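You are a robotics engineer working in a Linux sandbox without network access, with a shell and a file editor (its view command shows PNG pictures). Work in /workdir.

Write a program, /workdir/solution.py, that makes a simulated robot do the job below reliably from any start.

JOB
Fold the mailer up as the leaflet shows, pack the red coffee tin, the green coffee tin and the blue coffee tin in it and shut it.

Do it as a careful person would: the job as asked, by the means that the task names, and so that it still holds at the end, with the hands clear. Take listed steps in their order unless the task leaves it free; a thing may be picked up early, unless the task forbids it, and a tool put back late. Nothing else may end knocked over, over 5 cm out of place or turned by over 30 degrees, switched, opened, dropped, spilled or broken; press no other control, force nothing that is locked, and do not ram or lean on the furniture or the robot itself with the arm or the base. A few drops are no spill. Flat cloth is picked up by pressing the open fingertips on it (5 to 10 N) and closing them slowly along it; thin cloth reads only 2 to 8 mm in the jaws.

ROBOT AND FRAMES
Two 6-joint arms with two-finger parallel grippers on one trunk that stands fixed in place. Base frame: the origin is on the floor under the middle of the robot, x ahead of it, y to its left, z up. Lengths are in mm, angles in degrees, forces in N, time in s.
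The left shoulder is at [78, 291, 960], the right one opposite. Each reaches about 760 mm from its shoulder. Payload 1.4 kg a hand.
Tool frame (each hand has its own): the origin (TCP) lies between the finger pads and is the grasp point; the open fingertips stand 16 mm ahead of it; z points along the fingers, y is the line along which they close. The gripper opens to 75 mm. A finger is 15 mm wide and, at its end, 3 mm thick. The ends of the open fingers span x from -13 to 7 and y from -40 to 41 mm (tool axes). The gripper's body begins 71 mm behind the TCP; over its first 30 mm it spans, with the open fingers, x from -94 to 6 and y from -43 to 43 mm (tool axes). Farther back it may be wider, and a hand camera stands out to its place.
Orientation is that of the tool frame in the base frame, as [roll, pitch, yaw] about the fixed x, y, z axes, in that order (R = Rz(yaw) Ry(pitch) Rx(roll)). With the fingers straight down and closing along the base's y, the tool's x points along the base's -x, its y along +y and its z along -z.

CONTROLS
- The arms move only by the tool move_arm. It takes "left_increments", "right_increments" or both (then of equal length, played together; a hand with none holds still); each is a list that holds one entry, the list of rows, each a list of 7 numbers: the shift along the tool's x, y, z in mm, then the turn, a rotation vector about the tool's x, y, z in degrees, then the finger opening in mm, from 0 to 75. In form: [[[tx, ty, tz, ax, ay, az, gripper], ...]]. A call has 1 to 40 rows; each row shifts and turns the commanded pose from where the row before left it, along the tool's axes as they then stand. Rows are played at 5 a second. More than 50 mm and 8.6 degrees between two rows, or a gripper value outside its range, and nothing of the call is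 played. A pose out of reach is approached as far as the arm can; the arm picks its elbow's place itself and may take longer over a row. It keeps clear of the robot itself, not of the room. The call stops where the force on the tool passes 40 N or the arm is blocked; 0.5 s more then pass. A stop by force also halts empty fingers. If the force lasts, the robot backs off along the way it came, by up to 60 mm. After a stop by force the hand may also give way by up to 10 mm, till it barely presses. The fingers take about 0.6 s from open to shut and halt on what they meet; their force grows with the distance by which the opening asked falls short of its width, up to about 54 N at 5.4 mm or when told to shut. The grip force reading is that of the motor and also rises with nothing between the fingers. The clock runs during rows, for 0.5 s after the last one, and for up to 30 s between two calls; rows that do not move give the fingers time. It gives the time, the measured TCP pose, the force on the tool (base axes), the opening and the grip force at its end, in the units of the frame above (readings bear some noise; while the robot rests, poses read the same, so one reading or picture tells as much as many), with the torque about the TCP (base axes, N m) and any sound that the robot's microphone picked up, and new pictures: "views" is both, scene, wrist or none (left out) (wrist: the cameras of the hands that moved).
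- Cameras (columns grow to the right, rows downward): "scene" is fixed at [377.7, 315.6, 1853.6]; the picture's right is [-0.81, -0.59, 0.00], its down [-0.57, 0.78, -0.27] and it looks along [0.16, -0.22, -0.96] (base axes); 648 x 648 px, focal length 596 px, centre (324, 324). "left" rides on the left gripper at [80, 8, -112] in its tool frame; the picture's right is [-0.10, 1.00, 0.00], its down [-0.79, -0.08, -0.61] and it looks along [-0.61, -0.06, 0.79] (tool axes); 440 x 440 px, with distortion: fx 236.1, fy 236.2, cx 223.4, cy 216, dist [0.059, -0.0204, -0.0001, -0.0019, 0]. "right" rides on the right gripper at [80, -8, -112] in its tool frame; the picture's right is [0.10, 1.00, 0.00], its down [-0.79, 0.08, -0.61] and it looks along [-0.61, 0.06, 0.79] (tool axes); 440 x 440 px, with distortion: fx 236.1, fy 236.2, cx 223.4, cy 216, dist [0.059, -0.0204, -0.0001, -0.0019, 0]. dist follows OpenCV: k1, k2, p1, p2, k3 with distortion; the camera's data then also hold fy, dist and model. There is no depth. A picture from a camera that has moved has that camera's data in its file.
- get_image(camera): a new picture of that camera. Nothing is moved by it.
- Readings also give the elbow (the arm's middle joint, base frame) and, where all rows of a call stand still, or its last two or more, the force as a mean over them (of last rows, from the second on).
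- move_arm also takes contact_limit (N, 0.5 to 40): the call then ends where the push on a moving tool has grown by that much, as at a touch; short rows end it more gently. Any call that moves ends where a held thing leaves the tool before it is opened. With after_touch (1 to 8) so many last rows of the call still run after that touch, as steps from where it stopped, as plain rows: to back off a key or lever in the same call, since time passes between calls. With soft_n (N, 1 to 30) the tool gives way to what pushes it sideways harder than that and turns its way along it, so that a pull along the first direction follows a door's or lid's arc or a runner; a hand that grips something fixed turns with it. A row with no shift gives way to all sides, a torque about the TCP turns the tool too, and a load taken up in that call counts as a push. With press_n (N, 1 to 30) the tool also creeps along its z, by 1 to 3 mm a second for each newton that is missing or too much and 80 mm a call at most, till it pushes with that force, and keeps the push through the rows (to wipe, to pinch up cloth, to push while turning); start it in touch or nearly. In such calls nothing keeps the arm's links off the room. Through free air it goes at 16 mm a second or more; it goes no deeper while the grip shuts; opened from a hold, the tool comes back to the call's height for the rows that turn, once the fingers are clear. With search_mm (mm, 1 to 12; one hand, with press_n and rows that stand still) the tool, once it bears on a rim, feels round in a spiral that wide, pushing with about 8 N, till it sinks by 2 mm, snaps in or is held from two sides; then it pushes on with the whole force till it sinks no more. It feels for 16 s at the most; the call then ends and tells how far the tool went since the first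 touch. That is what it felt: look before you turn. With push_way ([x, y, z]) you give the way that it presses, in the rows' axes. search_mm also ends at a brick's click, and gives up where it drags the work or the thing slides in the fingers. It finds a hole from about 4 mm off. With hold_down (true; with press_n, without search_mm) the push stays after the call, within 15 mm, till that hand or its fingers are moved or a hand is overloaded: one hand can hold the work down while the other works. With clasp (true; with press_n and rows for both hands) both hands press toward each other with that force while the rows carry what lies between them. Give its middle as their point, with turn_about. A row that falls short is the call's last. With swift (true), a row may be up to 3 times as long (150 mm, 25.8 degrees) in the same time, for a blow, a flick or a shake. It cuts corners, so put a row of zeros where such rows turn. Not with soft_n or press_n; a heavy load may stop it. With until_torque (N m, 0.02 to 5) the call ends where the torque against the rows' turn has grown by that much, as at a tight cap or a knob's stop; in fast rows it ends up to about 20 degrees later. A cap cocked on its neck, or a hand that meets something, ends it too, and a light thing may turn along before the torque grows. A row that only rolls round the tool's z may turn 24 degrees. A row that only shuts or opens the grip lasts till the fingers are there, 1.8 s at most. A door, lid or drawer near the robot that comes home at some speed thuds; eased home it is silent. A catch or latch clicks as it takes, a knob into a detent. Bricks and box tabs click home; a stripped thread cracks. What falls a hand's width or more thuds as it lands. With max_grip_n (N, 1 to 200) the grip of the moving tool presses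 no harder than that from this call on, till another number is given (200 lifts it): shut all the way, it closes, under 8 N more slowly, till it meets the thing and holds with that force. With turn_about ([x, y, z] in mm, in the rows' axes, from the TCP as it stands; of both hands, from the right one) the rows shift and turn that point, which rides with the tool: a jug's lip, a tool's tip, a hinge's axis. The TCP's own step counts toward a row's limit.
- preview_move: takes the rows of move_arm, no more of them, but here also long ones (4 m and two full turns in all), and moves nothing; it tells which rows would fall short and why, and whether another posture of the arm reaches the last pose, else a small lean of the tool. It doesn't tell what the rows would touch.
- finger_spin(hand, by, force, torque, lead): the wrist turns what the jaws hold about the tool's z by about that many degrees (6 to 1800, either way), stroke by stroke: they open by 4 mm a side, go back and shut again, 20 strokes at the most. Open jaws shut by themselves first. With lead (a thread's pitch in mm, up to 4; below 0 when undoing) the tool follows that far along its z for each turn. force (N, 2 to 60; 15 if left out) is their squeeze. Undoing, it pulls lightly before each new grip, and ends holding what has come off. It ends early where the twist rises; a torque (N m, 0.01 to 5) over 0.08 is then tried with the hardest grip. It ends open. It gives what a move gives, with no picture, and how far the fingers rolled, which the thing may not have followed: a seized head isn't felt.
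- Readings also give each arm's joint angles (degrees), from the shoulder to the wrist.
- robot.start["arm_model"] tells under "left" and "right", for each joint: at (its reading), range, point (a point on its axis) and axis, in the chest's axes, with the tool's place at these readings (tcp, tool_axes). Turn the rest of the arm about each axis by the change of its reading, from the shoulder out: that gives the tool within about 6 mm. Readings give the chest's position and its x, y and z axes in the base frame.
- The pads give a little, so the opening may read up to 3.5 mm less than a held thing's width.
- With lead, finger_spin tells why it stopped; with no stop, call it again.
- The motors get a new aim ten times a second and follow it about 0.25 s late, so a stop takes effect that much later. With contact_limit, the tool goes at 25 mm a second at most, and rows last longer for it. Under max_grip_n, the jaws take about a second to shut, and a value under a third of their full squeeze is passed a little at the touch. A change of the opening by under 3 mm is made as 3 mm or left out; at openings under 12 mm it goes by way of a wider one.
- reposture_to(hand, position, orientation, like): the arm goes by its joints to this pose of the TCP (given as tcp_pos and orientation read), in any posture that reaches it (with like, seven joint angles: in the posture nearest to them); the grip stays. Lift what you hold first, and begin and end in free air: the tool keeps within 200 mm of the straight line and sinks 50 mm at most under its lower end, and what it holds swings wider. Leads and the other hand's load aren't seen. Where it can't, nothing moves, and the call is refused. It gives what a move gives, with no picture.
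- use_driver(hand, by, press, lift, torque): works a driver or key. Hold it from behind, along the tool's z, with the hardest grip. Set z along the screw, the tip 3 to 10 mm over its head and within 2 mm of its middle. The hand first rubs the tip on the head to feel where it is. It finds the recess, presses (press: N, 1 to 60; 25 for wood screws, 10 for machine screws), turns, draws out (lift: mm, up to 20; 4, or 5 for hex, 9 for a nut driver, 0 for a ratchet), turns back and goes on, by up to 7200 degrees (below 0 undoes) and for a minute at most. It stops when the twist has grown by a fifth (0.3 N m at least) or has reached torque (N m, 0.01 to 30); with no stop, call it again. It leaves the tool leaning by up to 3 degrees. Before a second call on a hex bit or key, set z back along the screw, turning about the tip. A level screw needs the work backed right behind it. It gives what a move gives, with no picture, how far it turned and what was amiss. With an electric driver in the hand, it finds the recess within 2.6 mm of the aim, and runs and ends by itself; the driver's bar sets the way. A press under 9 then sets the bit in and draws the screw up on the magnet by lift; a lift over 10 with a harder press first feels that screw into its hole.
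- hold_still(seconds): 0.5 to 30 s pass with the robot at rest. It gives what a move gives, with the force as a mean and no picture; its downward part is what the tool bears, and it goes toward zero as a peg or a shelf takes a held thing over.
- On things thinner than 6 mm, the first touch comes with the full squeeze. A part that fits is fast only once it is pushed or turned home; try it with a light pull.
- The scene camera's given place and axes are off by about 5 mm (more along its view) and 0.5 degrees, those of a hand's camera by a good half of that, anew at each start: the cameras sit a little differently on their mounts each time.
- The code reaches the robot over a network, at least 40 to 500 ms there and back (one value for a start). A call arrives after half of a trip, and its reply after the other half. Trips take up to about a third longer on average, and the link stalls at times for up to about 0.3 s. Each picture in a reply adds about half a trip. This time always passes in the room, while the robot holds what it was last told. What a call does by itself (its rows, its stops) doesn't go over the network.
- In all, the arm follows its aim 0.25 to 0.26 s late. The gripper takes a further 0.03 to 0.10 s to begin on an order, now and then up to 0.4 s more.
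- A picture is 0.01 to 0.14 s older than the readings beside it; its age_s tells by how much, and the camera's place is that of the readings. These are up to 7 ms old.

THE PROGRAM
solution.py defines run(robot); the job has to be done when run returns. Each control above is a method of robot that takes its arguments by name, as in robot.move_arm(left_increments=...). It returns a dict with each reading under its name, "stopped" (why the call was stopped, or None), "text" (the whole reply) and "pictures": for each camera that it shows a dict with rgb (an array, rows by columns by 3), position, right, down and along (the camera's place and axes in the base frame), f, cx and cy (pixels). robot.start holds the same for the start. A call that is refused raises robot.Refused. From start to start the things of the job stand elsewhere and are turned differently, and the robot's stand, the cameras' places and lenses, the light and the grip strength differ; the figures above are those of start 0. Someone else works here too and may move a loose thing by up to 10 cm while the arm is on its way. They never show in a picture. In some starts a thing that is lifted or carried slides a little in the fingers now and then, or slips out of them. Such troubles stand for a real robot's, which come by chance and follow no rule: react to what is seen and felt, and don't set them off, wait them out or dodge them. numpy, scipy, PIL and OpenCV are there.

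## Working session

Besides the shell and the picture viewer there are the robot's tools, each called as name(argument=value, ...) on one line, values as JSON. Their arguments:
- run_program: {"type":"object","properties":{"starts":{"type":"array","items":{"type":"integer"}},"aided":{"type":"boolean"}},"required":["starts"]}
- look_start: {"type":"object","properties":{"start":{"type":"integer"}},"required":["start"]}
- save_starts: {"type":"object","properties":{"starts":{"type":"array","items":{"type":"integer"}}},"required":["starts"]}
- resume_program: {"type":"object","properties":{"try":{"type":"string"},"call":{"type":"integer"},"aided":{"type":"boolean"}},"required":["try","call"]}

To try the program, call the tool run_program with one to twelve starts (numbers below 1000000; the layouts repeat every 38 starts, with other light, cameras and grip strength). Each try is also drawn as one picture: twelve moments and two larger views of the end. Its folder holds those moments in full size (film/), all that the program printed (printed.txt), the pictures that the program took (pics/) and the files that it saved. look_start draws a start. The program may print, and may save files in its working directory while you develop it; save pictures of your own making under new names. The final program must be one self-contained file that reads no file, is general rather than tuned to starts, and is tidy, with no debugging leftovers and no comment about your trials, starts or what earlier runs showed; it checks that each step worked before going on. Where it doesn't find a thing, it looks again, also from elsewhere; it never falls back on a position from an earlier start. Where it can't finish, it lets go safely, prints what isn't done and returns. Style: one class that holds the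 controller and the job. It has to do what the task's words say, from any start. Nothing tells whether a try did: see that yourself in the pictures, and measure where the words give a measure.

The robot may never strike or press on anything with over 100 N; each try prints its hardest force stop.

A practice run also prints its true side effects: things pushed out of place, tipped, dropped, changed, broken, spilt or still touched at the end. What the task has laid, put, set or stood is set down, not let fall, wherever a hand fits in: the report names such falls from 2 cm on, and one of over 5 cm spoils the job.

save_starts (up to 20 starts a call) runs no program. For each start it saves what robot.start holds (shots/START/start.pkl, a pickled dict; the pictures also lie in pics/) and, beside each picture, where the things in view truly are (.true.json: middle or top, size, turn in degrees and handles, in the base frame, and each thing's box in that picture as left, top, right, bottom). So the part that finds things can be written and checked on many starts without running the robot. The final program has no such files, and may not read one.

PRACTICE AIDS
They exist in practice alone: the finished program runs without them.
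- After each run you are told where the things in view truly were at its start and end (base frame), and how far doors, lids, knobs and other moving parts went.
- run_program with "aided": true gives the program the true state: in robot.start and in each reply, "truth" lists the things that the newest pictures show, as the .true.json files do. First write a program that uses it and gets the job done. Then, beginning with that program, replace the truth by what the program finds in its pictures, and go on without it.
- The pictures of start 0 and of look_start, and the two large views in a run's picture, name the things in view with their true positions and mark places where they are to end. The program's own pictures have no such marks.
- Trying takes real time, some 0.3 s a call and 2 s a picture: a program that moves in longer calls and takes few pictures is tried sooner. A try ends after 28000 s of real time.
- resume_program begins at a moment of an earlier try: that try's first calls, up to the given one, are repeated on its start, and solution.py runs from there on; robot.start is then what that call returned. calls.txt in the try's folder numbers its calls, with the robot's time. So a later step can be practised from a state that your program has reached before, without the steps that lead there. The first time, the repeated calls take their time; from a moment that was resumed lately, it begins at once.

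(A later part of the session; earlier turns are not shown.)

```bash
cd /workdir; ls; ls p w; wc -l p/*.py w/*.py
```

```text
p
pics
runs
shots
solution.py
start0
w
p:
a_geometry.py
b_vision.py
c_things.py
d_arms.py
e_control.py
f_look.py

w:
aided
base0.py
base1.py
base2.py
cal.pkl
calx.pkl
crop.py
dev.py
feas.py
feas2.py
flat.py
geo.py
job.py
job_a.py
kin.py
lay.pkl
lay.py
leaf.pkl
leaf.png
leaf.py
lg.sh
m.png
mk.sh
mock.py
model.py
mont.py
ov0.png
ov1.png
ov2.png
ov3.png
ovx.png
r0.png
rect.py
res.py
s0.png
steps1.py
steps2.py
steps3.py
steps4.py
t1.py
t10.py
t2.py
t3.py
t4.py
t5.py
t6.py
t7.py
t8.py
t9.py
v1.py
v2.py
v3.py
   195 p/a_geometry.py
   233 p/b_vision.py
    91 p/c_things.py
   119 p/d_arms.py
   246 p/e_control.py
   255 p/f_look.py
    75 w/base0.py
   103 w/base1.py
   139 w/base2.py
    12 w/crop.py
    17 w/dev.py
    47 w/feas.py
    47 w/feas2.py
    91 w/flat.py
    23 w/geo.py
     2 w/job.py
     8 w/job_a.py
    29 w/kin.py
    23 w/lay.py
    18 w/leaf.py
    33 w/mock.py
    48 w/model.py
    12 w/mont.py
    23 w/rect.py
     1 w/res.py
   106 w/steps1.py
    75 w/steps2.py
    68 w/steps3.py
    50 w/steps4.py
    14 w/t1.py
    32 w/t10.py
    16 w/t2.py
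    37 w/t3.py
    18 w/t4.py
    13 w/t5.py
    27 w/t6.py
    22 w/t7.py
    14 w/t8.py
    31 w/t9.py
    12 w/v1.py
    20 w/v2.py
    13 w/v3.py
  2458 total
```

```bash
cd /workdir; cat p/a_geometry.py p/d_arms.py
```

```text
"""Fold a roll-end mailer, pack three coffee tins in it and shut it.

Lengths are in mm and angles in degrees. The mailer's frame lies on the table under the
middle of its floor, with x to its right, y toward the lid and z up.
"""
import re
from collections import Counter, namedtuple

import cv2
import numpy as np
from numpy.linalg import inv, norm
from scipy import ndimage
from scipy.optimize import least_squares
from scipy.spatial.transform import Rotation

HANDS = ('left', 'right')
SIDE = {'left': -1, 'right': 1}
OTHER = {'left': 'right', 'right': 'left'}
X, Y, Z = np.eye(3)
TABLE = 740.0


# ---------------------------------------------------------------- poses

def sin(a):
    return np.sin(np.radians(a))


def cos(a):
    return np.cos(np.radians(a))


def unit(v):
    v = np.asarray(v, float)
    return v / np.maximum(norm(v, axis=-1, keepdims=True), 1e-9)


def dot(a, b):
    return (a * b).sum(-1)


def rot(axis, angle):
    return cv2.Rodrigues(unit(axis) * np.radians(angle))[0]


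def axes(z, x):
    """The orientation with this z axis and an x axis as near to x as can be."""
    z = unit(z)
    x = unit(x - z * dot(x, z))
    return np.column_stack([x, np.cross(z, x), z])


def pose(p=(0, 0, 0), R=np.eye(3)):
    T = np.eye(4)
    T[:3, :3], T[:3, 3] = R, p
    return T


def shift(x, y, z):
    return pose([x, y, z])


def motion(six):
    """The pose of a shift and a rotation vector."""
    return pose(six[:3], rot(six[3:], norm(six[3:])))


def twist(T):
    """The shift and the rotation vector of a pose."""
    return np.r_[T[:3, 3], Rotation.from_matrix(T[:3, :3]).as_rotvec(degrees=True)]


def about(p, axis, angle):
    R = rot(axis, angle)
    return pose(p - R @ p, R)


def carry(T, points):
    return np.asarray(points, float) @ T[:3, :3].T + T[:3, 3]


def on_table(x, y, yaw):
    return pose([x, y, TABLE], rot(Z, yaw))


def angle_of(y, x):
    return np.degrees(np.arctan2(y, x))


def place_of(T):
    return np.array([T[0, 3], T[1, 3], angle_of(T[1, 0], T[0, 0])])


def outside(polygon, points):
    """About how far points lie outside a convex polygon; below 0 inside it."""
    normals = unit(np.roll(polygon, -1, 0) - polygon)[:, ::-1] * [1, -1]
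    normals *= np.sign(dot(polygon - polygon.mean(0), normals))[:, None]
    return (points @ normals.T - dot(polygon, normals)).max(-1)


# ---------------------------------------------------------------- the mailer

Panel = namedtuple('Panel', 'parent hinge out outline')
HALF_CARD = 1.5


def make_panels():
    """The blank: each panel with the one it hangs on, its crease and its flat outline."""
    panels = {}

    def add(name, parent, hinge, out, outline):
        outline = np.array([[*p, HALF_CARD] for p in outline])
        if np.cross(outline[1] - outline[0], outline[2] - outline[1])[2] < 0:
            outline = outline[::-1]
        panels[name] = Panel(parent, np.array([*hinge, HALF_CARD]), np.array([*out, 0.]), outline)

    def band(half, a, b):
        return [(-half, a), (half, a), (half, b), (-half, b)]

    add('floor', None, (0, 0), (0, 0), band(108.3, -66.5, 66.5))
    add('front', 'floor', (0, -66.5), (0, -1), band(105, -128.7, -66.5))
    add('back', 'floor', (0, 66.5), (0, 1), band(105, 66.5, 129.5))
    add('lid', 'back', (0, 129.5), (0, 1), band(97.2, 129.5, 256.5))
    edge = [(92, 256.5), (92, 295), (86, 308), (73, 313.5)]
    add('tuck', 'lid', (0, 256.5), (0, 1), edge + [(-x, y) for x, y in edge[::-1]])
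    for hand, s in SIDE.items():
        def add_side(name, parent, outline, f=1):
            add(f'{hand} {name}', parent, (s * outline[0][0], 0), (s, 0),
                [(s * x, f * y) for x, y in outline])

        ear = [(105, 69), (166, 69), (166, 112), (143, 124.5), (105, 127)]
        add_side('front ear', 'front', ear, -1)
        add_side('back ear', 'back', ear)
        add_side('wall', 'floor', [(108.3, -66), (171.4, -66), (171.4, 66), (108.3, 66)])
        add_side('top', f'{hand} wall', [(171.4, -62.5), (178.2, -62.5), (178.2, 62.5), (171.4, 62.5)])
        add_side('inner', f'{hand} top', [(178.2, -62.5), (238, -60), (238, 60), (178.2, 62.5)])
        add_side('wing', 'lid', [(97.2, 130.5), (112, 137), (130, 153), (143, 172), (150, 188),
                                 (150, 232), (97.2, 251)])
    return panels


PANELS = make_panels()
NAMES = list(PANELS)


def panel_frames(fold):
    """Where each panel is taken by the angles of the creases."""
    frames = {'floor': np.eye(4)}
    for name, p in list(PANELS.items())[1:]:
        frames[name] = frames[p.parent]
        if fold.get(name):
            frames[name] = frames[name] @ about(p.hinge, [p.out[1], -p.out[0], 0], fold[name])
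    return np.array(list(frames.values()))


def make_marks(step=10):
    """Points on the cut edges, creases and slots: place, way out, panel, panel beyond, is cut."""
    lines = []
    for name, p in PANELS.items():
        for a, b in zip(p.outline, np.roll(p.outline, -1, 0)):
            out = np.cross(unit(b - a), Z)
            joined = [k for k, c in PANELS.items() if name in (k, c.parent) and c.parent
                      and abs(dot(c.out, out)) > .99 and abs(dot(a - c.hinge, c.out)) < .1]
            if not joined:
                lines.append((a, b, out, name, name, True))
            elif joined == [name]:
                lines.append((a, b, out, name, p.parent, False))
    for s in (-1, 1):
        for f in (-1, 1):
            a, b = np.array([[s * 101.3, f * y, HALF_CARD] for y in (24, 47)])
            lines.append((a, b, X, 'floor', 'floor', False))
    marks = [(a + (b - a) * (i + .5) / n, out, NAMES.index(own), NAMES.index(beyond), cut)
             for a, b, out, own, beyond, cut in lines if norm(b - a) > 14
             for n in [round(norm(b - a) / step)] for i in range(n)]
    return [np.array(column) for column in zip(*marks)]


MARK_AT, MARK_OUT, MARK_PANEL, MARK_BEYOND, MARK_CUT = make_marks()
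OUTLINES = np.array([np.resize(p.outline, (8, 3)) for p in PANELS.values()])
OUTWARD = np.array([np.resize(np.cross(unit(np.roll(p.outline, -1, 0) - p.outline), Z), (8, 3))
                    for p in PANELS.values()])


def card_distance(fold, points):
    """The least distance between points and the mailer folded thus."""
    frames = panel_frames(fold)
    p = (points - frames[:, None, :3, 3]) @ frames[:, :3, :3]
    beside = (p @ OUTWARD.transpose(0, 2, 1) - dot(OUTLINES, OUTWARD)[:, None]).max(2)
    return np.hypot(np.maximum(beside, 0), p[..., 2] - HALF_CARD).min() - HALF_CARD


def mark_points(frames, index=slice(None)):
    T = frames[MARK_PANEL[index]]
    return dot(T[:, :3, :3], MARK_AT[index, None]) + T[:, :3, 3]


# ---------------------------------------------------------------- the arms

TIP = np.array([2.5, 0, 14])                           # the end of the shut fingers, tool frame
STIFFNESS = np.array([300, 380, 220, 13, 13.5, 10.])   # of the joints, N m / rad
FLEX = .13                                             # give that the joints' readings miss
UPPER_ARM, FOREARM, ELBOW_BEND = 264., 252.2, 13.77
BULK = np.array([[85, 0, -122, 25], [-44, 0, -166, 40], [-10, 30, -90, 22], [-10, -30, -90, 22],
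                 [-75, 30, -90, 22], [-75, -30, -90, 22], [0, 0, 10, 12.]])   # balls round a hand
Way = namedtuple('Way', 'pose grip force at', defaults=(None, None, None, TIP))


def shoulder(hand):
    return np.array([60., -300. * SIDE[hand], 960.])


def bearings(azimuth):
    zero = np.zeros_like(azimuth)
    return np.stack([cos(azimuth), sin(azimuth), zero], -1), np.stack([-sin(azimuth), cos(azimuth), zero], -1)


def solve_arm(hand, T):
    """The joint angles for tool poses in the base frame, and how far the arm is stretched."""
    x, z = T[..., :3, 0], T[..., :3, 2]
    wrist = T[..., :3, 3] - 166.5 * z - 44 * x - shoulder(hand)
    azimuth = angle_of(wrist[..., 1], wrist[..., 0])
    radial, across = bearings(azimuth)
    pitch = angle_of(dot(z, radial), z[..., 2]) % 360
    link = radial * sin(pitch)[..., None] + Z * cos(pitch)[..., None]
    r, h = dot(wrist - 73.9 * link, radial) - 20, (wrist - 73.9 * link)[..., 2]
    stretch = np.hypot(r, h)
    elbow = np.degrees(np.arccos(np.clip(
        (stretch ** 2 - UPPER_ARM ** 2 - FOREARM ** 2) / (2 * UPPER_ARM * FOREARM), -1, 1)))
    q2 = angle_of(r, h) - angle_of(FOREARM * sin(elbow), UPPER_ARM + FOREARM * cos(elbow))
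    q3 = elbow + ELBOW_BEND
    q5 = np.degrees(np.arcsin(np.clip(dot(z, across), -1, 1)))
    x0 = np.cross(across, link)
    return np.stack([azimuth, q2, q3, pitch - q2 - q3, q5, angle_of(dot(x, np.cross(z, x0)), dot(x, x0))], -1), stretch


def joints(hand, T):
    return solve_arm(hand, T)[0]


def arm_chain(hand, q):
    """The points from shoulder to wrist, and the tool's pose, for one set of joint angles."""
    radial, across = bearings(q[0])
    upper, fore, link = (radial * sin(a) + Z * cos(a) for a in (q[1], q[1] + q[2] - ELBOW_BEND, q[1:4].sum()))
    chain = np.cumsum([shoulder(hand) + 20 * radial, UPPER_ARM * upper, FOREARM * fore, 73.9 * link], 0)
    z, x0 = link * cos(q[4]) + across * sin(q[4]), np.cross(across, link)
    x = x0 * cos(q[5]) + np.cross(z, x0) * sin(q[5])
    return chain, pose(chain[-1] + 166.5 * z + 44 * x, axes(z, x))


def tool_at(hand, q):
    return arm_chain(hand, q)[1]


def reach_margin(hand, T):
    """About how many mm tool poses keep from the arm's limits and from the robot's trunk."""
    q, stretch = solve_arm(hand, T)
    balls = T[..., :3, :3] @ BULK[:, :3].T + T[..., :3, 3:]
    trunk = np.hypot(np.maximum(balls[..., 0, :] - 150, 0), np.maximum(balls[..., 2, :] - 850, 0)) - BULK[:, 3]
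    spare = 3 * ([118, 175, 88, 88, 118] - abs(q[..., 1:]))
    return np.minimum(np.minimum(trunk.min(-1), spare.min(-1)), UPPER_ARM + FOREARM - stretch)


def joint_lead(hand, q, force, at):
    """How far the soft joints must be led for the tool point to push with this force."""
    J = np.array([carry(tool_at(hand, q + d), at) - carry(tool_at(hand, q), at) for d in np.eye(6) * .01])
    return np.degrees(J / 1000 / np.radians(.01) @ force / STIFFNESS) * (1 + FLEX)


def hand_points(hand, grip):
    """Points on the fingers, the gripper's body, the camera and the wrist, tool frame."""
    points = []
    for z in np.arange(14, -72, -7.):
        back = np.interp(-z, [-16, 0, 24, 39, 48, 50], [-3, -20, -40, -60, -85, -94])
        thick = np.interp(14 - z, [0, 20, 40, 65, 85], [2.75, 6, 11, 21, 24])
        for x in np.linspace(back, 7, max(2, int((7 - back) / 14))):
            y = min(grip / 2 + (thick if x > -45 else min(thick, 10)), max(43, grip / 2 + 3))
            points += [(x, y, z), (x, -y, z)]
    points += [(x, y, z) for x in np.linspace(-94, 6, 6) for y in (-43, 0, 43) for z in (-71, -101)]
    points += [(85 + x, y - 8 * SIDE[hand], z - 122) for x in (-17, 17) for y in (-15, 15) for z in (-17, 17)]
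    points += [(x, 0, -118) for x in range(0, 70, 15)]
    points += [(33 * cos(a) - 44, 33 * sin(a), z) for a in range(0, 360, 45) for z in (-125, -165, -195)]
    return np.array(points)


def motor_points(hand, T):
    """Points on the wrist motor, which juts out sideways, base frame."""
    wrist = carry(T, [-44, 0, -166.5])
    across = bearings(joints(hand, T)[0])[1]
    out = unit(np.cross(T[:3, 2], across))
    return np.array([wrist + out * length + 31 * (across * cos(a) + np.cross(out, across) * sin(a))
                     for length in (50, 82) for a in range(0, 360, 45)])


def tip_at(p, R, at=TIP):
    """The tool pose that puts a tool point at p."""
    return pose(np.asarray(p, float) - R @ at, R)


def across_jaws(hand, lean, yaw=0, ahead=0):
    """Leaning in from the hand's own side, camera toward the robot, jaws closing across the mailer."""
    s = SIDE[hand]
    return rot(X, ahead) @ rot(Z, -s * yaw) @ axes([-s * sin(lean), 0, -cos(lean)], -Y)


def along_jaws(hand, lean, ahead=0, yaw=0):
    """Leaning in from the hand's own side, camera outward, jaws closing from front to back."""
    s = SIDE[hand]
    return rot(Z, -s * yaw) @ rot(X, ahead) @ axes([-s * sin(lean), 0, -cos(lean)], s * X)


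def leaning(azimuth, lean, spin=0):
    """Leaning out along an azimuth with the camera behind, then spun about the fingers."""
    return rot(Z, azimuth) @ axes([sin(lean), 0, -cos(lean)], -X) @ rot(Z, spin)
```

```bash
cd /workdir; cat p/e_control.py
```

```text
# ---------------------------------------------------------------- the controller and the job

SPOTS = {'red': (-58, -12), 'green': (58, -12), 'blue': (0, 5)}   # where the tins go in the mailer
LOCKED = {'wall': 90, 'top': 81, 'inner': 98, 'front ear': 90, 'back ear': 90}
STATIONS = np.array([(x, y, yaw) for x in range(330, 491, 10) for y in range(0, 301, 10)
                     for yaw in range(-110, -54, 5)], float)


class Packer:
    """Looks, does the first step that is still to be done, and looks again.

    Poses given to go and travel are in the mailer's frame. A step that goes wrong raises
    RuntimeError and is tried again; LookupError means that the job cannot go on.
    """

    def __init__(self, robot):
        self.robot, self.reply = robot, robot.start
        self.offsets = {h: np.zeros(6) for h in HANDS}      # true less read joint angles
        self.mounts = {h: np.eye(4) for h in HANDS}         # true against given camera poses
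        self.command = {h: self.reading(h) for h in HANDS}  # what the robot was told
        self.target = dict(self.command)                    # where the tool should truly be
        self.lead = {h: np.zeros(6) for h in HANDS}
        self.grip = {h: 75. for h in HANDS}
        self.astray = set(HANDS)                            # hands whose command isn't known exactly
        self.clicks = 0
        self.camera = camera_pose(robot.start['pictures']['scene'])
        self.picture = None
        self.place = on_table(400, 120, -90)
        self.fold = dict.fromkeys(NAMES[1:], 0.)
        self.doubt, self.otherwise = {}, []                 # what the last step may have left
        self.creased, self.locked = set(), set()
        self.tins, self.board, self.leaflet = {}, None, None
        self.nearest = 0.                                   # the mailer's least x for the table's edge
        self.rehearsal, self.stages = None, {}
        self.tries = Counter()

    # ------------------------------------------------------------ moving

    def reading(self, hand):
        R = Rotation.from_euler('xyz', self.reply[f'{hand}_orientation'], degrees=True).as_matrix()
        return pose(self.reply[f'{hand}_tcp_pos'], R)

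    def true_joints(self, hand):
        q = joints(hand, self.reading(hand))
        return q + self.offsets[hand] - FLEX * (joints(hand, self.command[hand]) - q)

    def now(self, hand):
        if self.rehearsal is not None:
            return self.aim(hand)
        return inv(self.place) @ tool_at(hand, self.true_joints(hand))

    def aim(self, hand):
        return inv(self.place) @ self.target[hand]

    def width(self, hand):
        return self.reply[f'{hand}_grip_width']

    def load(self, hand):
        """The force and the torque on the tool, in the mailer's axes."""
        force = self.reply.get(f'{hand}_mean force', self.reply[f'{hand}_contact_force'])
        return force @ self.place[:3, :3], self.reply[f'{hand}_torque'] @ self.place[:3, :3]

    def check(self, fine, trouble):
        if not fine and self.rehearsal is None:
            raise RuntimeError(trouble)

    def settle(self, hand):
        """Takes the place where the tool is as the one it was told."""
        self.command[hand], self.lead[hand] = self.reading(hand), np.zeros(6)
        self.target[hand] = tool_at(hand, self.true_joints(hand))

    def rows_to(self, ways, step, turn, by_joints):
        """The rows, equally many for each hand, that lead on to these ways."""
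        legs, count = {}, 1
        for hand, way in ways.items():
            start = self.target[hand]
            end = start if way.pose is None else self.place @ way.pose
            lead = self.lead[hand] if way.pose is None else np.zeros(6)
            if way.force is not None:
                lead = joint_lead(hand, joints(hand, end), self.place[:3, :3] @ way.force, way.at)
            if way.grip is not None:
                self.grip[hand] = float(np.clip(way.grip, 0, 75))
            legs[hand] = start, end, lead

        def commands(hand, n):
            start, end, lead = legs[hand]
            first, last, whole = joints(hand, start), joints(hand, end), twist(inv(start) @ end)
            return [self.command[hand]] + [
                tool_at(hand, (first + (last - first) * t if by_joints else joints(hand, start @ motion(whole * t)))
                        - self.offsets[hand] + self.lead[hand] + (lead - self.lead[hand]) * t)
                for t in np.arange(1, n + 1) / n]

        while True:
            chains = {hand: commands(hand, count) for hand in legs}
            rows = {hand: [twist(inv(a) @ b) for a, b in zip(c, c[1:])] for hand, c in chains.items()}
            longest = max(max(norm(r[:3]) / step, norm(r[3:]) / turn) for rs in rows.values() for r in rs)
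            if longest < 1.15:
                break
            self.check(count < 200, 'no smooth way for the arm')
            count = int(np.ceil(count * longest))
        for hand, (_, end, lead) in legs.items():
            self.command[hand], self.target[hand], self.lead[hand] = chains[hand][-1], end, lead
        return {hand: [[*map(float, r), self.grip[hand]] for r in rs] for hand, rs in rows.items()}

    def go(self, plan, step=30, turn=7, rest=0, by_joints=False, holding=False, **options):
        """Leads each hand of the plan through its ways (or plain poses), in rows of about step mm."""
        plan = {hand: [w if isinstance(w, Way) else Way(w) for w in ways] for hand, ways in plan.items()}
        if self.rehearsal is not None:
            for hand, ways in plan.items():
                for way in ways:
                    before = self.aim(hand)
                    self.grip[hand] = self.grip[hand] if way.grip is None else way.grip
                    self.target[hand] = self.target[hand] if way.pose is None else self.place @ way.pose
                    self.rehearsal.append((hand, self.aim(hand) if by_joints else before, self.aim(hand),
                                           self.grip[hand]))
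            return
        rows, ends = {hand: [] for hand in plan}, []
        for k in range(max(map(len, plan.values()))):
            leg = self.rows_to({h: ways[min(k, len(ways) - 1)] for h, ways in plan.items()}, step, turn, by_joints)
            for hand in plan:
                rows[hand] += leg[hand]
            ends.append(len(rows[hand]))
        for hand in plan:
            rows[hand] += [[0.] * 6 + [self.grip[hand]]] * rest
        views = options.pop('views', 'none')
        for first in range(0, ends[-1] + rest, 40):
            shown = {'views': views} if first + 40 >= ends[-1] + rest and views != 'none' else {}
            self.reply = self.robot.move_arm(
                **{f'{hand}_increments': [rows[hand][first:first + 40]] for hand in plan}, **options, **shown)
            self.clicks += str(self.reply.get('heard')).count('click')
            stopped = self.reply['stopped']
            if stopped or 'out of reach' in self.reply['text']:
                for hand in plan:
                    self.settle(hand)
                    self.astray |= set() if stopped else {hand}
                self.check(stopped and 'left the tool' in stopped and not holding, stopped or 'out of reach')
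                row = re.search(r'row (\d+)', stopped)
                k = np.searchsorted(ends, first + int(row.group(1))) if row else 0
                self.go({hand: ways[min(k, len(ways) - 1):] for hand, ways in plan.items()},
                        step, turn, rest, by_joints, views=views, **options)
                return

    def keep_off(self, points, but=()):
        """How far each point (base frame) keeps from the tins, their board and the leaflet."""
        flat, height = points[..., :2], points[..., 2] - TABLE
        gaps = [np.hypot(np.maximum(norm(flat - top[:2], axis=-1) - TIN_RADIUS, 0),
                         np.maximum(points[..., 2] - top[2], 0))
                for colour, top in self.tins.items() if colour not in but]
        if self.board is not None:
            gaps.append(np.hypot(np.maximum(outside(self.board, flat), 0), np.maximum(height - BOARD_HEIGHT, 0)))
        if self.leaflet is not None:
            gaps.append(outside(self.leaflet, flat - height[..., None] * [.3, 0]))
        return np.min(gaps + [np.full(height.shape, 999.)], 0)

    def room(self, hand, T, grip=0, tips=0, but=()):
        """The least of a pose's reach margin and its hand's distance to things; tips mm are left out."""
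        points = hand_points(hand, grip)
        T = self.place @ T
        points = np.r_[carry(T, points[points[:, 2] <= 14 - tips]), motor_points(hand, T)]
        return min(reach_margin(hand, T), self.keep_off(points, but).min(), points[:, 2].min() - TABLE,
                   card_distance(self.fold, carry(inv(self.place), points)))

    def route(self, hand, T, grip, wanted):
        """Poses that lead by the joints to T with room to spare, or with as much as there is."""
        start = self.aim(hand)
        if self.rehearsal is not None:
            return [T]
        wanted = min(wanted, self.room(hand, start, grip) - 3, self.room(hand, T, grip) - 3)

        def raised(A, by):
            q = joints(hand, self.place @ A)
            return inv(self.place) @ tool_at(hand, q + [0, -by, by / 3, 0, 0, 0])

        def room_along(poses):
            q = [joints(hand, self.place @ A) for A in [start] + poses]
            return min(self.room(hand, inv(self.place) @ tool_at(hand, a + (b - a) * t), grip)
                       for a, b in zip(q, q[1:]) for t in np.arange(1, 11) / 10)

        best = (-np.inf, None)
        for up, down in ((0, 0), (0, 12), (12, 0), (12, 12), (0, 26), (26, 0), (26, 26), (40, 40)):
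            poses = [raised(start, up)] * (up > 0) + [raised(T, down)] * (down > 0) + [T]
            best = max(best, (room_along(poses), poses), key=lambda c: c[0])
            if best[0] >= wanted:
                break
        return best[1]

    def travel(self, plan, grip=0, wanted=25, **options):
        """Takes each hand of the plan through free air to its pose."""
        self.go({hand: [Way(A, grip) for A in self.route(hand, T, self.grip[hand] if grip is None else grip, wanted)]
                 for hand, T in plan.items()}, by_joints=True, **options)

    def park(self, azimuths=(45, 70, 20, -50)):
        """Raises the hands to where the arms hide the least of the work from the scene camera."""
        eye = self.camera[:3, 3]
        work = np.array([*carry(self.place, mark_points(panel_frames(self.fold))[::4]), *self.tins.values()])
        if not self.tins:
            work = np.array([(x, y, TABLE) for x in range(250, 700, 60) for y in range(-400, 450, 60)])
        sight = unit(work - eye)

        def hidden(hand, q):
            chain, T = arm_chain(hand, q)
            chain = np.r_[chain, carry(T, [[-44, 0, -90], [0, 0, 0], [85, 0, -122]])]
            body = np.linspace(chain[:-1], chain[1:], 5).reshape(-1, 3) - eye
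            return np.clip(85 - norm(np.cross(body[:, None], sight), axis=-1).min(0), 0, 40).sum()

        plan = {}
        for hand in HANDS:
            postures = [np.array([-SIDE[hand] * a, 5, 90, 80, 0, 0.]) for a in azimuths if a > 0 or hand == 'left']
            plan[hand] = tool_at(hand, min(postures, key=lambda q: hidden(hand, q)))
        self.travel({hand: inv(self.place) @ T for hand, T in plan.items()}, None, max_grip_n=200)
        for hand in sorted(self.astray):
            T = self.command[hand]
            self.reply = self.robot.reposture_to(
                hand=hand, position=T[:3, 3].tolist(),
                orientation=Rotation.from_matrix(T[:3, :3]).as_euler('xyz', degrees=True).tolist())
        self.astray = set()

    def let_go(self):
        """Eases off, opens the fingers a little and backs both hands out of the work."""
        for hand in HANDS:
            T = self.now(hand)
            if T[2, 3] < 235:
                gripping = self.width(hand) > self.grip[hand] + 1.5
                grip = min(self.width(hand) + 20, 75) if gripping else self.grip[hand]
                ways = [T @ shift(0, 0, -80), shift(0, 0, 80) @ T, shift(0, 0, 50) @ T @ shift(0, 0, -50)]
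                out = max(ways, key=lambda A: min(self.room(hand, A, grip), 40) + A[2, 3] / 50)
                try:
                    self.go({hand: [Way(T, grip), T, T, out]}, step=15, max_grip_n=200)
                except RuntimeError as trouble:
                    print(f'backing the {hand} hand out: {trouble}')

    def home(self, *hands):
        self.travel({hand: tip_at([SIDE[hand] * 215, -65, 150], along_jaws(hand, 20)) for hand in hands})

    def press_on(self, hand, approach, R, force):
        """Sets the shut fingers on the last point of the approach and leans on it."""
        spot = tip_at(approach[-1], R)
        self.go({hand: [tip_at(p, R) for p in approach[:-1]] + [shift(0, 0, 11) @ spot]})
        self.go({hand: [spot, Way(spot, 0, -force * Z)]}, step=4, rest=1)

    def lift_off(self, hand, *shifts):
        T = self.aim(hand)
        self.go({hand: [T, shift(0, 0, 8) @ T]}, step=6)
        self.go({hand: [shift(*s) @ T for s in shifts]})
```

```bash
cd /workdir; cat p/f_look.py
```

```text
    # ------------------------------------------------------------ looking

    def snap(self, camera='scene'):
        return with_layers(self.robot.get_image(camera=camera)['pictures'][camera])

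    def hand_camera(self, hand, picture):
        """The true pose of the hand's camera for a picture taken at the last reading."""
        return (tool_at(hand, self.true_joints(hand)) @ inv(self.reading(hand))
                @ camera_pose(picture) @ self.mounts[hand])

    def find_blank(self):
        """Finds the flat blank anywhere on the table, with the scene camera as it is given."""
        for azimuths in ((45, 70, 20, -50), (70,), (20,)):
            self.park(azimuths)
            self.picture = self.snap()
            self.camera = camera_pose(self.picture)
            middle = on_table(400, 120, -90)
            self.place = middle @ search_place(self.picture, inv(middle) @ self.camera, {}, 300, range(-90, 91, 2), 3.)
            if self.fit_scene_camera() > 200:
                return
        raise LookupError('the mailer was not found')

    def fit_scene_camera(self):
        """Sets the scene camera by the flat blank, whose place is taken as known."""
        view = inv(self.place) @ self.camera
        view = inv(search_place(self.picture, view, {}, 40, range(-4, 5))) @ view
        view, _, agree = fit_camera(self.picture, view, (10, 10, 10, .5, .5, .5))
        self.camera = self.place @ view
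        return agree

    def viewpoints(self, hand, count=12):
        """Tool poses, as unlike each other as can be, from which the hand's camera sees the blank."""
        rng, found = np.random.default_rng(0), []
        for _ in range(4000):
            R = axes([*rng.normal(0, .5, 2), -1], rng.normal(size=3))
            sight = R @ unit([-.3, 0, .95])
            eye = [*rng.uniform(-70, 70, 2), 0] + 40 * Y - sight * rng.uniform(220, 360)
            T = pose(eye - R @ [80, 0, -112], R)
            if sight[2] < -.65 and 75 < T[2, 3] < 210 and reach_margin(hand, self.place @ T) > 15:
                found.append(T)
        found = [T for T in found[:400] if self.keep_off(carry(self.place @ T, hand_points(hand, 75))).min() > 45
                 and carry(T, hand_points(hand, 75))[:, 2].min() > 60]
        q = np.array([joints(hand, self.place @ T) for T in found]) * [2, 1, 1, 1, 1, .6]
        chosen = [0]
        while len(chosen) < min(count, len(found)):
            chosen.append(norm(q[:, None] - q[chosen], axis=-1).min(1).argmax())
        return [found[i] for i in sorted(chosen, key=lambda i: q[i, 5])]

    def study_blank(self, hand):
        """Pictures of the blank from the hand, each with the joint angles and the camera's mount."""
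        shots = []
        for T in self.viewpoints(hand):
            self.travel({hand: T}, 75, 45, rest=1, views='wrist')
            picture = with_layers(self.reply['pictures'][hand])
            shots.append((picture, self.true_joints(hand) - self.offsets[hand],
                          inv(self.reading(hand)) @ camera_pose(picture), self.width(hand)))
        return shots

    def fit_arms(self, shots):
        """Finds the joints' offsets, the cameras' mounts and the blank's place from such pictures."""
        spread = np.r_[20, 20, 3, [2, 2, 2, 2, 2, 4, 2, 2, 3, .3, .3, .3] * 2]
        x, fingers = np.zeros(27), []

        def parts(x, hand):
            own = x[3 + 12 * HANDS.index(hand):]
            return self.place @ pose([x[0], x[1], 0], rot(Z, x[2])), own[:6], motion(own[6:12])

        def predicted(x, hand, q, mount):
            place, offsets, error = parts(x, hand)
            return inv(place) @ tool_at(hand, q + offsets) @ mount @ error

        for hand in HANDS:
            tips = []
            for picture, _, mount, width in shots[hand]:
                ends = np.array([[5.3, s * (width / 2 + 1.8), 12.4] for s in (1, -1)])
                pixels = [find_fingertip(picture, p) for p in project(picture, mount, ends)]
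                if all(p is not None for p in pixels):
                    tips.append((picture, mount, ends, np.array(pixels)))
            fingers.append(tips)
        for rough in (True, False):
            seen = []
            for hand in HANDS:
                for picture, q, mount, _ in shots[hand]:
                    view = predicted(x, hand, q, mount)
                    if rough:
                        view = inv(search_place(picture, view, {}, 50, range(-9, 10))) @ view
                    view, covariance, agree = fit_camera(picture, view, (30, 30, 30, 8, 8, 8))
                    if agree > 100:
                        weight = np.linalg.cholesky(inv(2 * covariance + np.diag([.3] * 3 + [.01] * 3))).T
                        seen.append((hand, q, mount, view, weight))

            def misfits(x):
                views = [w @ twist(inv(predicted(x, hand, q, mount)) @ view) for hand, q, mount, view, w in seen]
                ends = [np.median([(pixels - project(picture, mount @ parts(x, hand)[2], ends)).ravel()
                                   for picture, mount, ends, pixels in tips], 0) / .4
                        for hand, tips in zip(HANDS, fingers) if tips]
                return np.concatenate(views + ends + [x / spread])

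            x = least_squares(misfits, x, x_scale=spread, loss='soft_l1', diff_step=None, max_nfev=25).x
        good = Counter(hand for hand, q, mount, view, _ in seen
                       if norm(carry(view @ inv(mount), TIP) - carry(predicted(x, hand, q, mount) @ inv(mount), TIP)) < 4)
        place = parts(x, 'left')[0]
        for hand in HANDS:
            _, offsets, self.mounts[hand] = parts(x, hand)
            self.target[hand] = tool_at(hand, joints(hand, self.target[hand]) + offsets - self.offsets[hand])
            self.offsets[hand] = offsets
        self.place = place
        return min(good[hand] for hand in HANDS)

    def calibrate(self):
        """Brings the arms and all three cameras into one frame, by looking at the flat blank."""
        for _ in range(4):
            self.find_blank()
            self.leaflet = find_leaflet(self.picture, self.camera)
            self.find_tins()
            before, shots = place_of(self.place), {}
            for hand in HANDS:
                shots[hand] = self.study_blank(hand)
                self.park()
            self.look()
            if norm((place_of(self.place) - before) * [1, 1, 4]) < 3 and self.fit_arms(shots) >= 5:
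                self.fit_scene_camera()
                self.leaflet = find_leaflet(self.picture, self.camera)
                self.nearest = self.place[0, 3] - 70
                return
        raise LookupError('the arms could not be calibrated')

    def find_tins(self):
        """Updates the tops of the tins, and the board while all three stand on it in a row."""
        xs, ys = np.arange(180, 800, 1.5), np.arange(-560, 420, 1.5)
        lids = [lid for lid in find_lids(self.picture, self.camera, xs, ys, BOARD_HEIGHT + TIN_HEIGHT, 3)
                if lid[0] > .9]
        if len(lids) == 3:
            places = np.array([place for _, place, _ in lids])
            _, extent, (along, across) = np.linalg.svd(places - places.mean(0))
            if abs(extent[0] - 134) < 8 and extent[1] < 5 and not self.locked or self.board is None:
                self.board = np.array([places.mean(0) + a * along + b * across
                                       for a, b in ((145, 55), (145, -55), (-145, -55), (-145, 55))])
        seen = {}
        for _, place, (r, g, b) in sorted(lids, key=lambda lid: -np.ptp(lid[2])):
            likeness = {'red': r - g - .1, 'green': g - max(r, b) + .05, 'blue': b - g}
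            colour = max((c for c in COLOURS if c not in seen), key=likeness.get)
            top = np.r_[place, TABLE + BOARD_HEIGHT + TIN_HEIGHT]
            if self.board is None or outside(self.board, place) > 0:
                level = TABLE + TIN_HEIGHT + 3 * self.in_mailer(top)
                top += (top - self.camera[:3, 3]) * (top[2] - level) / (self.camera[2, 3] - top[2])
            seen[colour] = top
        self.tins.update(seen)
        return seen

    def in_mailer(self, point):
        return bool((abs(carry(inv(self.place), point)[:2]) < [100, 66]).all())

    def expect(self, angles, doubt=40, otherwise=()):
        """Notes what a step should leave of these creases, and what else it may leave."""
        self.fold.update(angles)
        self.doubt.update(dict.fromkeys(angles, doubt))
        self.otherwise = list(otherwise)

    def usual_doubt(self):
        """The creases that may have been nudged since the last look."""
        doubt = {'lid': 5, 'tuck': 4, 'left wing': 8, 'right wing': 8} if self.fold['back'] > 30 else {}
        for wall in ('front', 'back'):
            if self.fold[wall] > 30 and not self.locked:
                doubt[wall] = 6
            for hand in set(HANDS) - self.locked:
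                if self.fold[wall] > 30:
                    doubt[f'{hand} {wall} ear'] = 10
        return doubt

    def look(self):
        """Parks the arms and finds the mailer's place and creases, and the tins."""
        doubt = {**self.usual_doubt(), **self.doubt}
        for azimuths, reach in (((45, 70, 20, -50), 120), ((70,), 240), ((20,), 240)):
            self.park(azimuths)
            self.picture = self.snap()
            fits = [fit_mailer(self.picture, self.camera, self.place, {**self.fold, **other}, doubt, reach)
                    for other in [{}] + self.otherwise]
            place, fold, errors, agree = max(fits, key=lambda fit: fit[3])
            if agree > .55:
                self.place, self.fold, self.doubt, self.otherwise = place, fold, {}, []
                self.find_tins()
                return
            doubt = {name: max(d, 20) for name, d in doubt.items()}
        raise LookupError('the mailer was lost from sight')

    # ------------------------------------------------------------ where the mailer lies for each stage

    def rehearse(self):
        """Runs through the steps without moving, and notes each stage's poses and the room it takes."""
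        kept = {k: dict(getattr(self, k)) for k in ('target', 'grip', 'fold', 'doubt')}
        self.fold = dict.fromkeys(self.fold, 0.)
        stages = {
            'flat': [self.raise_back],
            'walls': [self.raise_front, lambda: self.fold_ears('right'), lambda: self.fold_ears('left'),
                      self.square_walls],
            'right': [lambda: self.roll_side('right')],
            'left': [lambda: self.roll_side('left')],
            'tins': [lambda: self.travel({'right': pose([*spot, z], along_jaws('right', 20, 0, 10))}, 68)
                     for spot in [SPOTS['red']] for z in [100]],
            'lid': [lambda: self.fold_wing('left'), lambda: self.fold_wing('right'), self.fold_tuck, self.shut_lid]}
        for name, steps in stages.items():
            self.rehearsal, points = [], [mark_points(panel_frames(self.fold))]
            for step in steps:
                step()
            for hand, start, end, grip in self.rehearsal:
                whole = twist(inv(start) @ end)
                points += [carry(start @ motion(whole * t), hand_points(hand, grip))
                           for t in np.linspace(1, 0, 1 + int(norm(whole[:3]) / 12))]
            points = np.concatenate(points)
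            points = points[np.argsort(points[:, 2])]
            points = points[np.unique(np.round(points[:, :2] / 10), axis=0, return_index=True)[1]]
            poses = {hand: np.array([r[2] for r in self.rehearsal if r[0] == hand]) for hand in HANDS}
            self.stages[name] = poses, points[points[:, 2] < 110]
        self.__dict__.update(kept, rehearsal=None, otherwise=[])

    def stage_margins(self, stage, places):
        """For each place of the mailer, the least margin of the arms and of the room in this stage."""
        poses, points = self.stages[stage]
        frames = np.array([on_table(*p) for p in places])
        margins = np.min([reach_margin(hand, frames[:, None] @ T).min(1) for hand, T in poses.items() if len(T)], 0)
        margins = np.minimum(margins, places[:, 0] - self.nearest + 25)
        if stage != 'tins':
            for i in np.nonzero(margins > -15)[0]:
                margins[i] = min(margins[i], self.keep_off(carry(frames[i], points), self.packed()).min())
        return margins

    def choose_station(self, stage):
        """Where to push the mailer for this stage, or None if it lies well enough."""
        here = place_of(self.place)
        margin = self.stage_margins(stage, here[None])[0]
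        if margin >= 14:
            return None
        order = list(self.stages)
        score = np.minimum(self.stage_margins(stage, STATIONS), 30)
        near = np.nonzero(score > score.max() - 12)[0]
        if score.max() < margin + 7:
            return None
        value = score[near] - .02 * norm((STATIONS[near] - here) * [1, 1, 2], axis=1)
        for weight, later in zip((.4, .15), order[order.index(stage) + 1:]):
            value += weight * np.clip(self.stage_margins(later, STATIONS[near]), -20, 25)
        outline = mark_points(panel_frames(self.fold))

        def free(a, b):
            return min(self.keep_off(carry(on_table(*(a + (b - a) * t)), outline), self.packed()).min()
                       for t in np.linspace(0, 1, 8))

        enough = min(6, free(here, here) - 1)
        for station in STATIONS[near[np.argsort(-value)]]:
            if free(here, station) >= enough:
                return station
        detours = [here + [dx, dy, 0] for dy in (30, 60, 90) for dx in (0, -30)]
        best = STATIONS[near[value.argmax()]]
        return max(detours, key=lambda via: min(free(here, via), free(via, best), 10))
```

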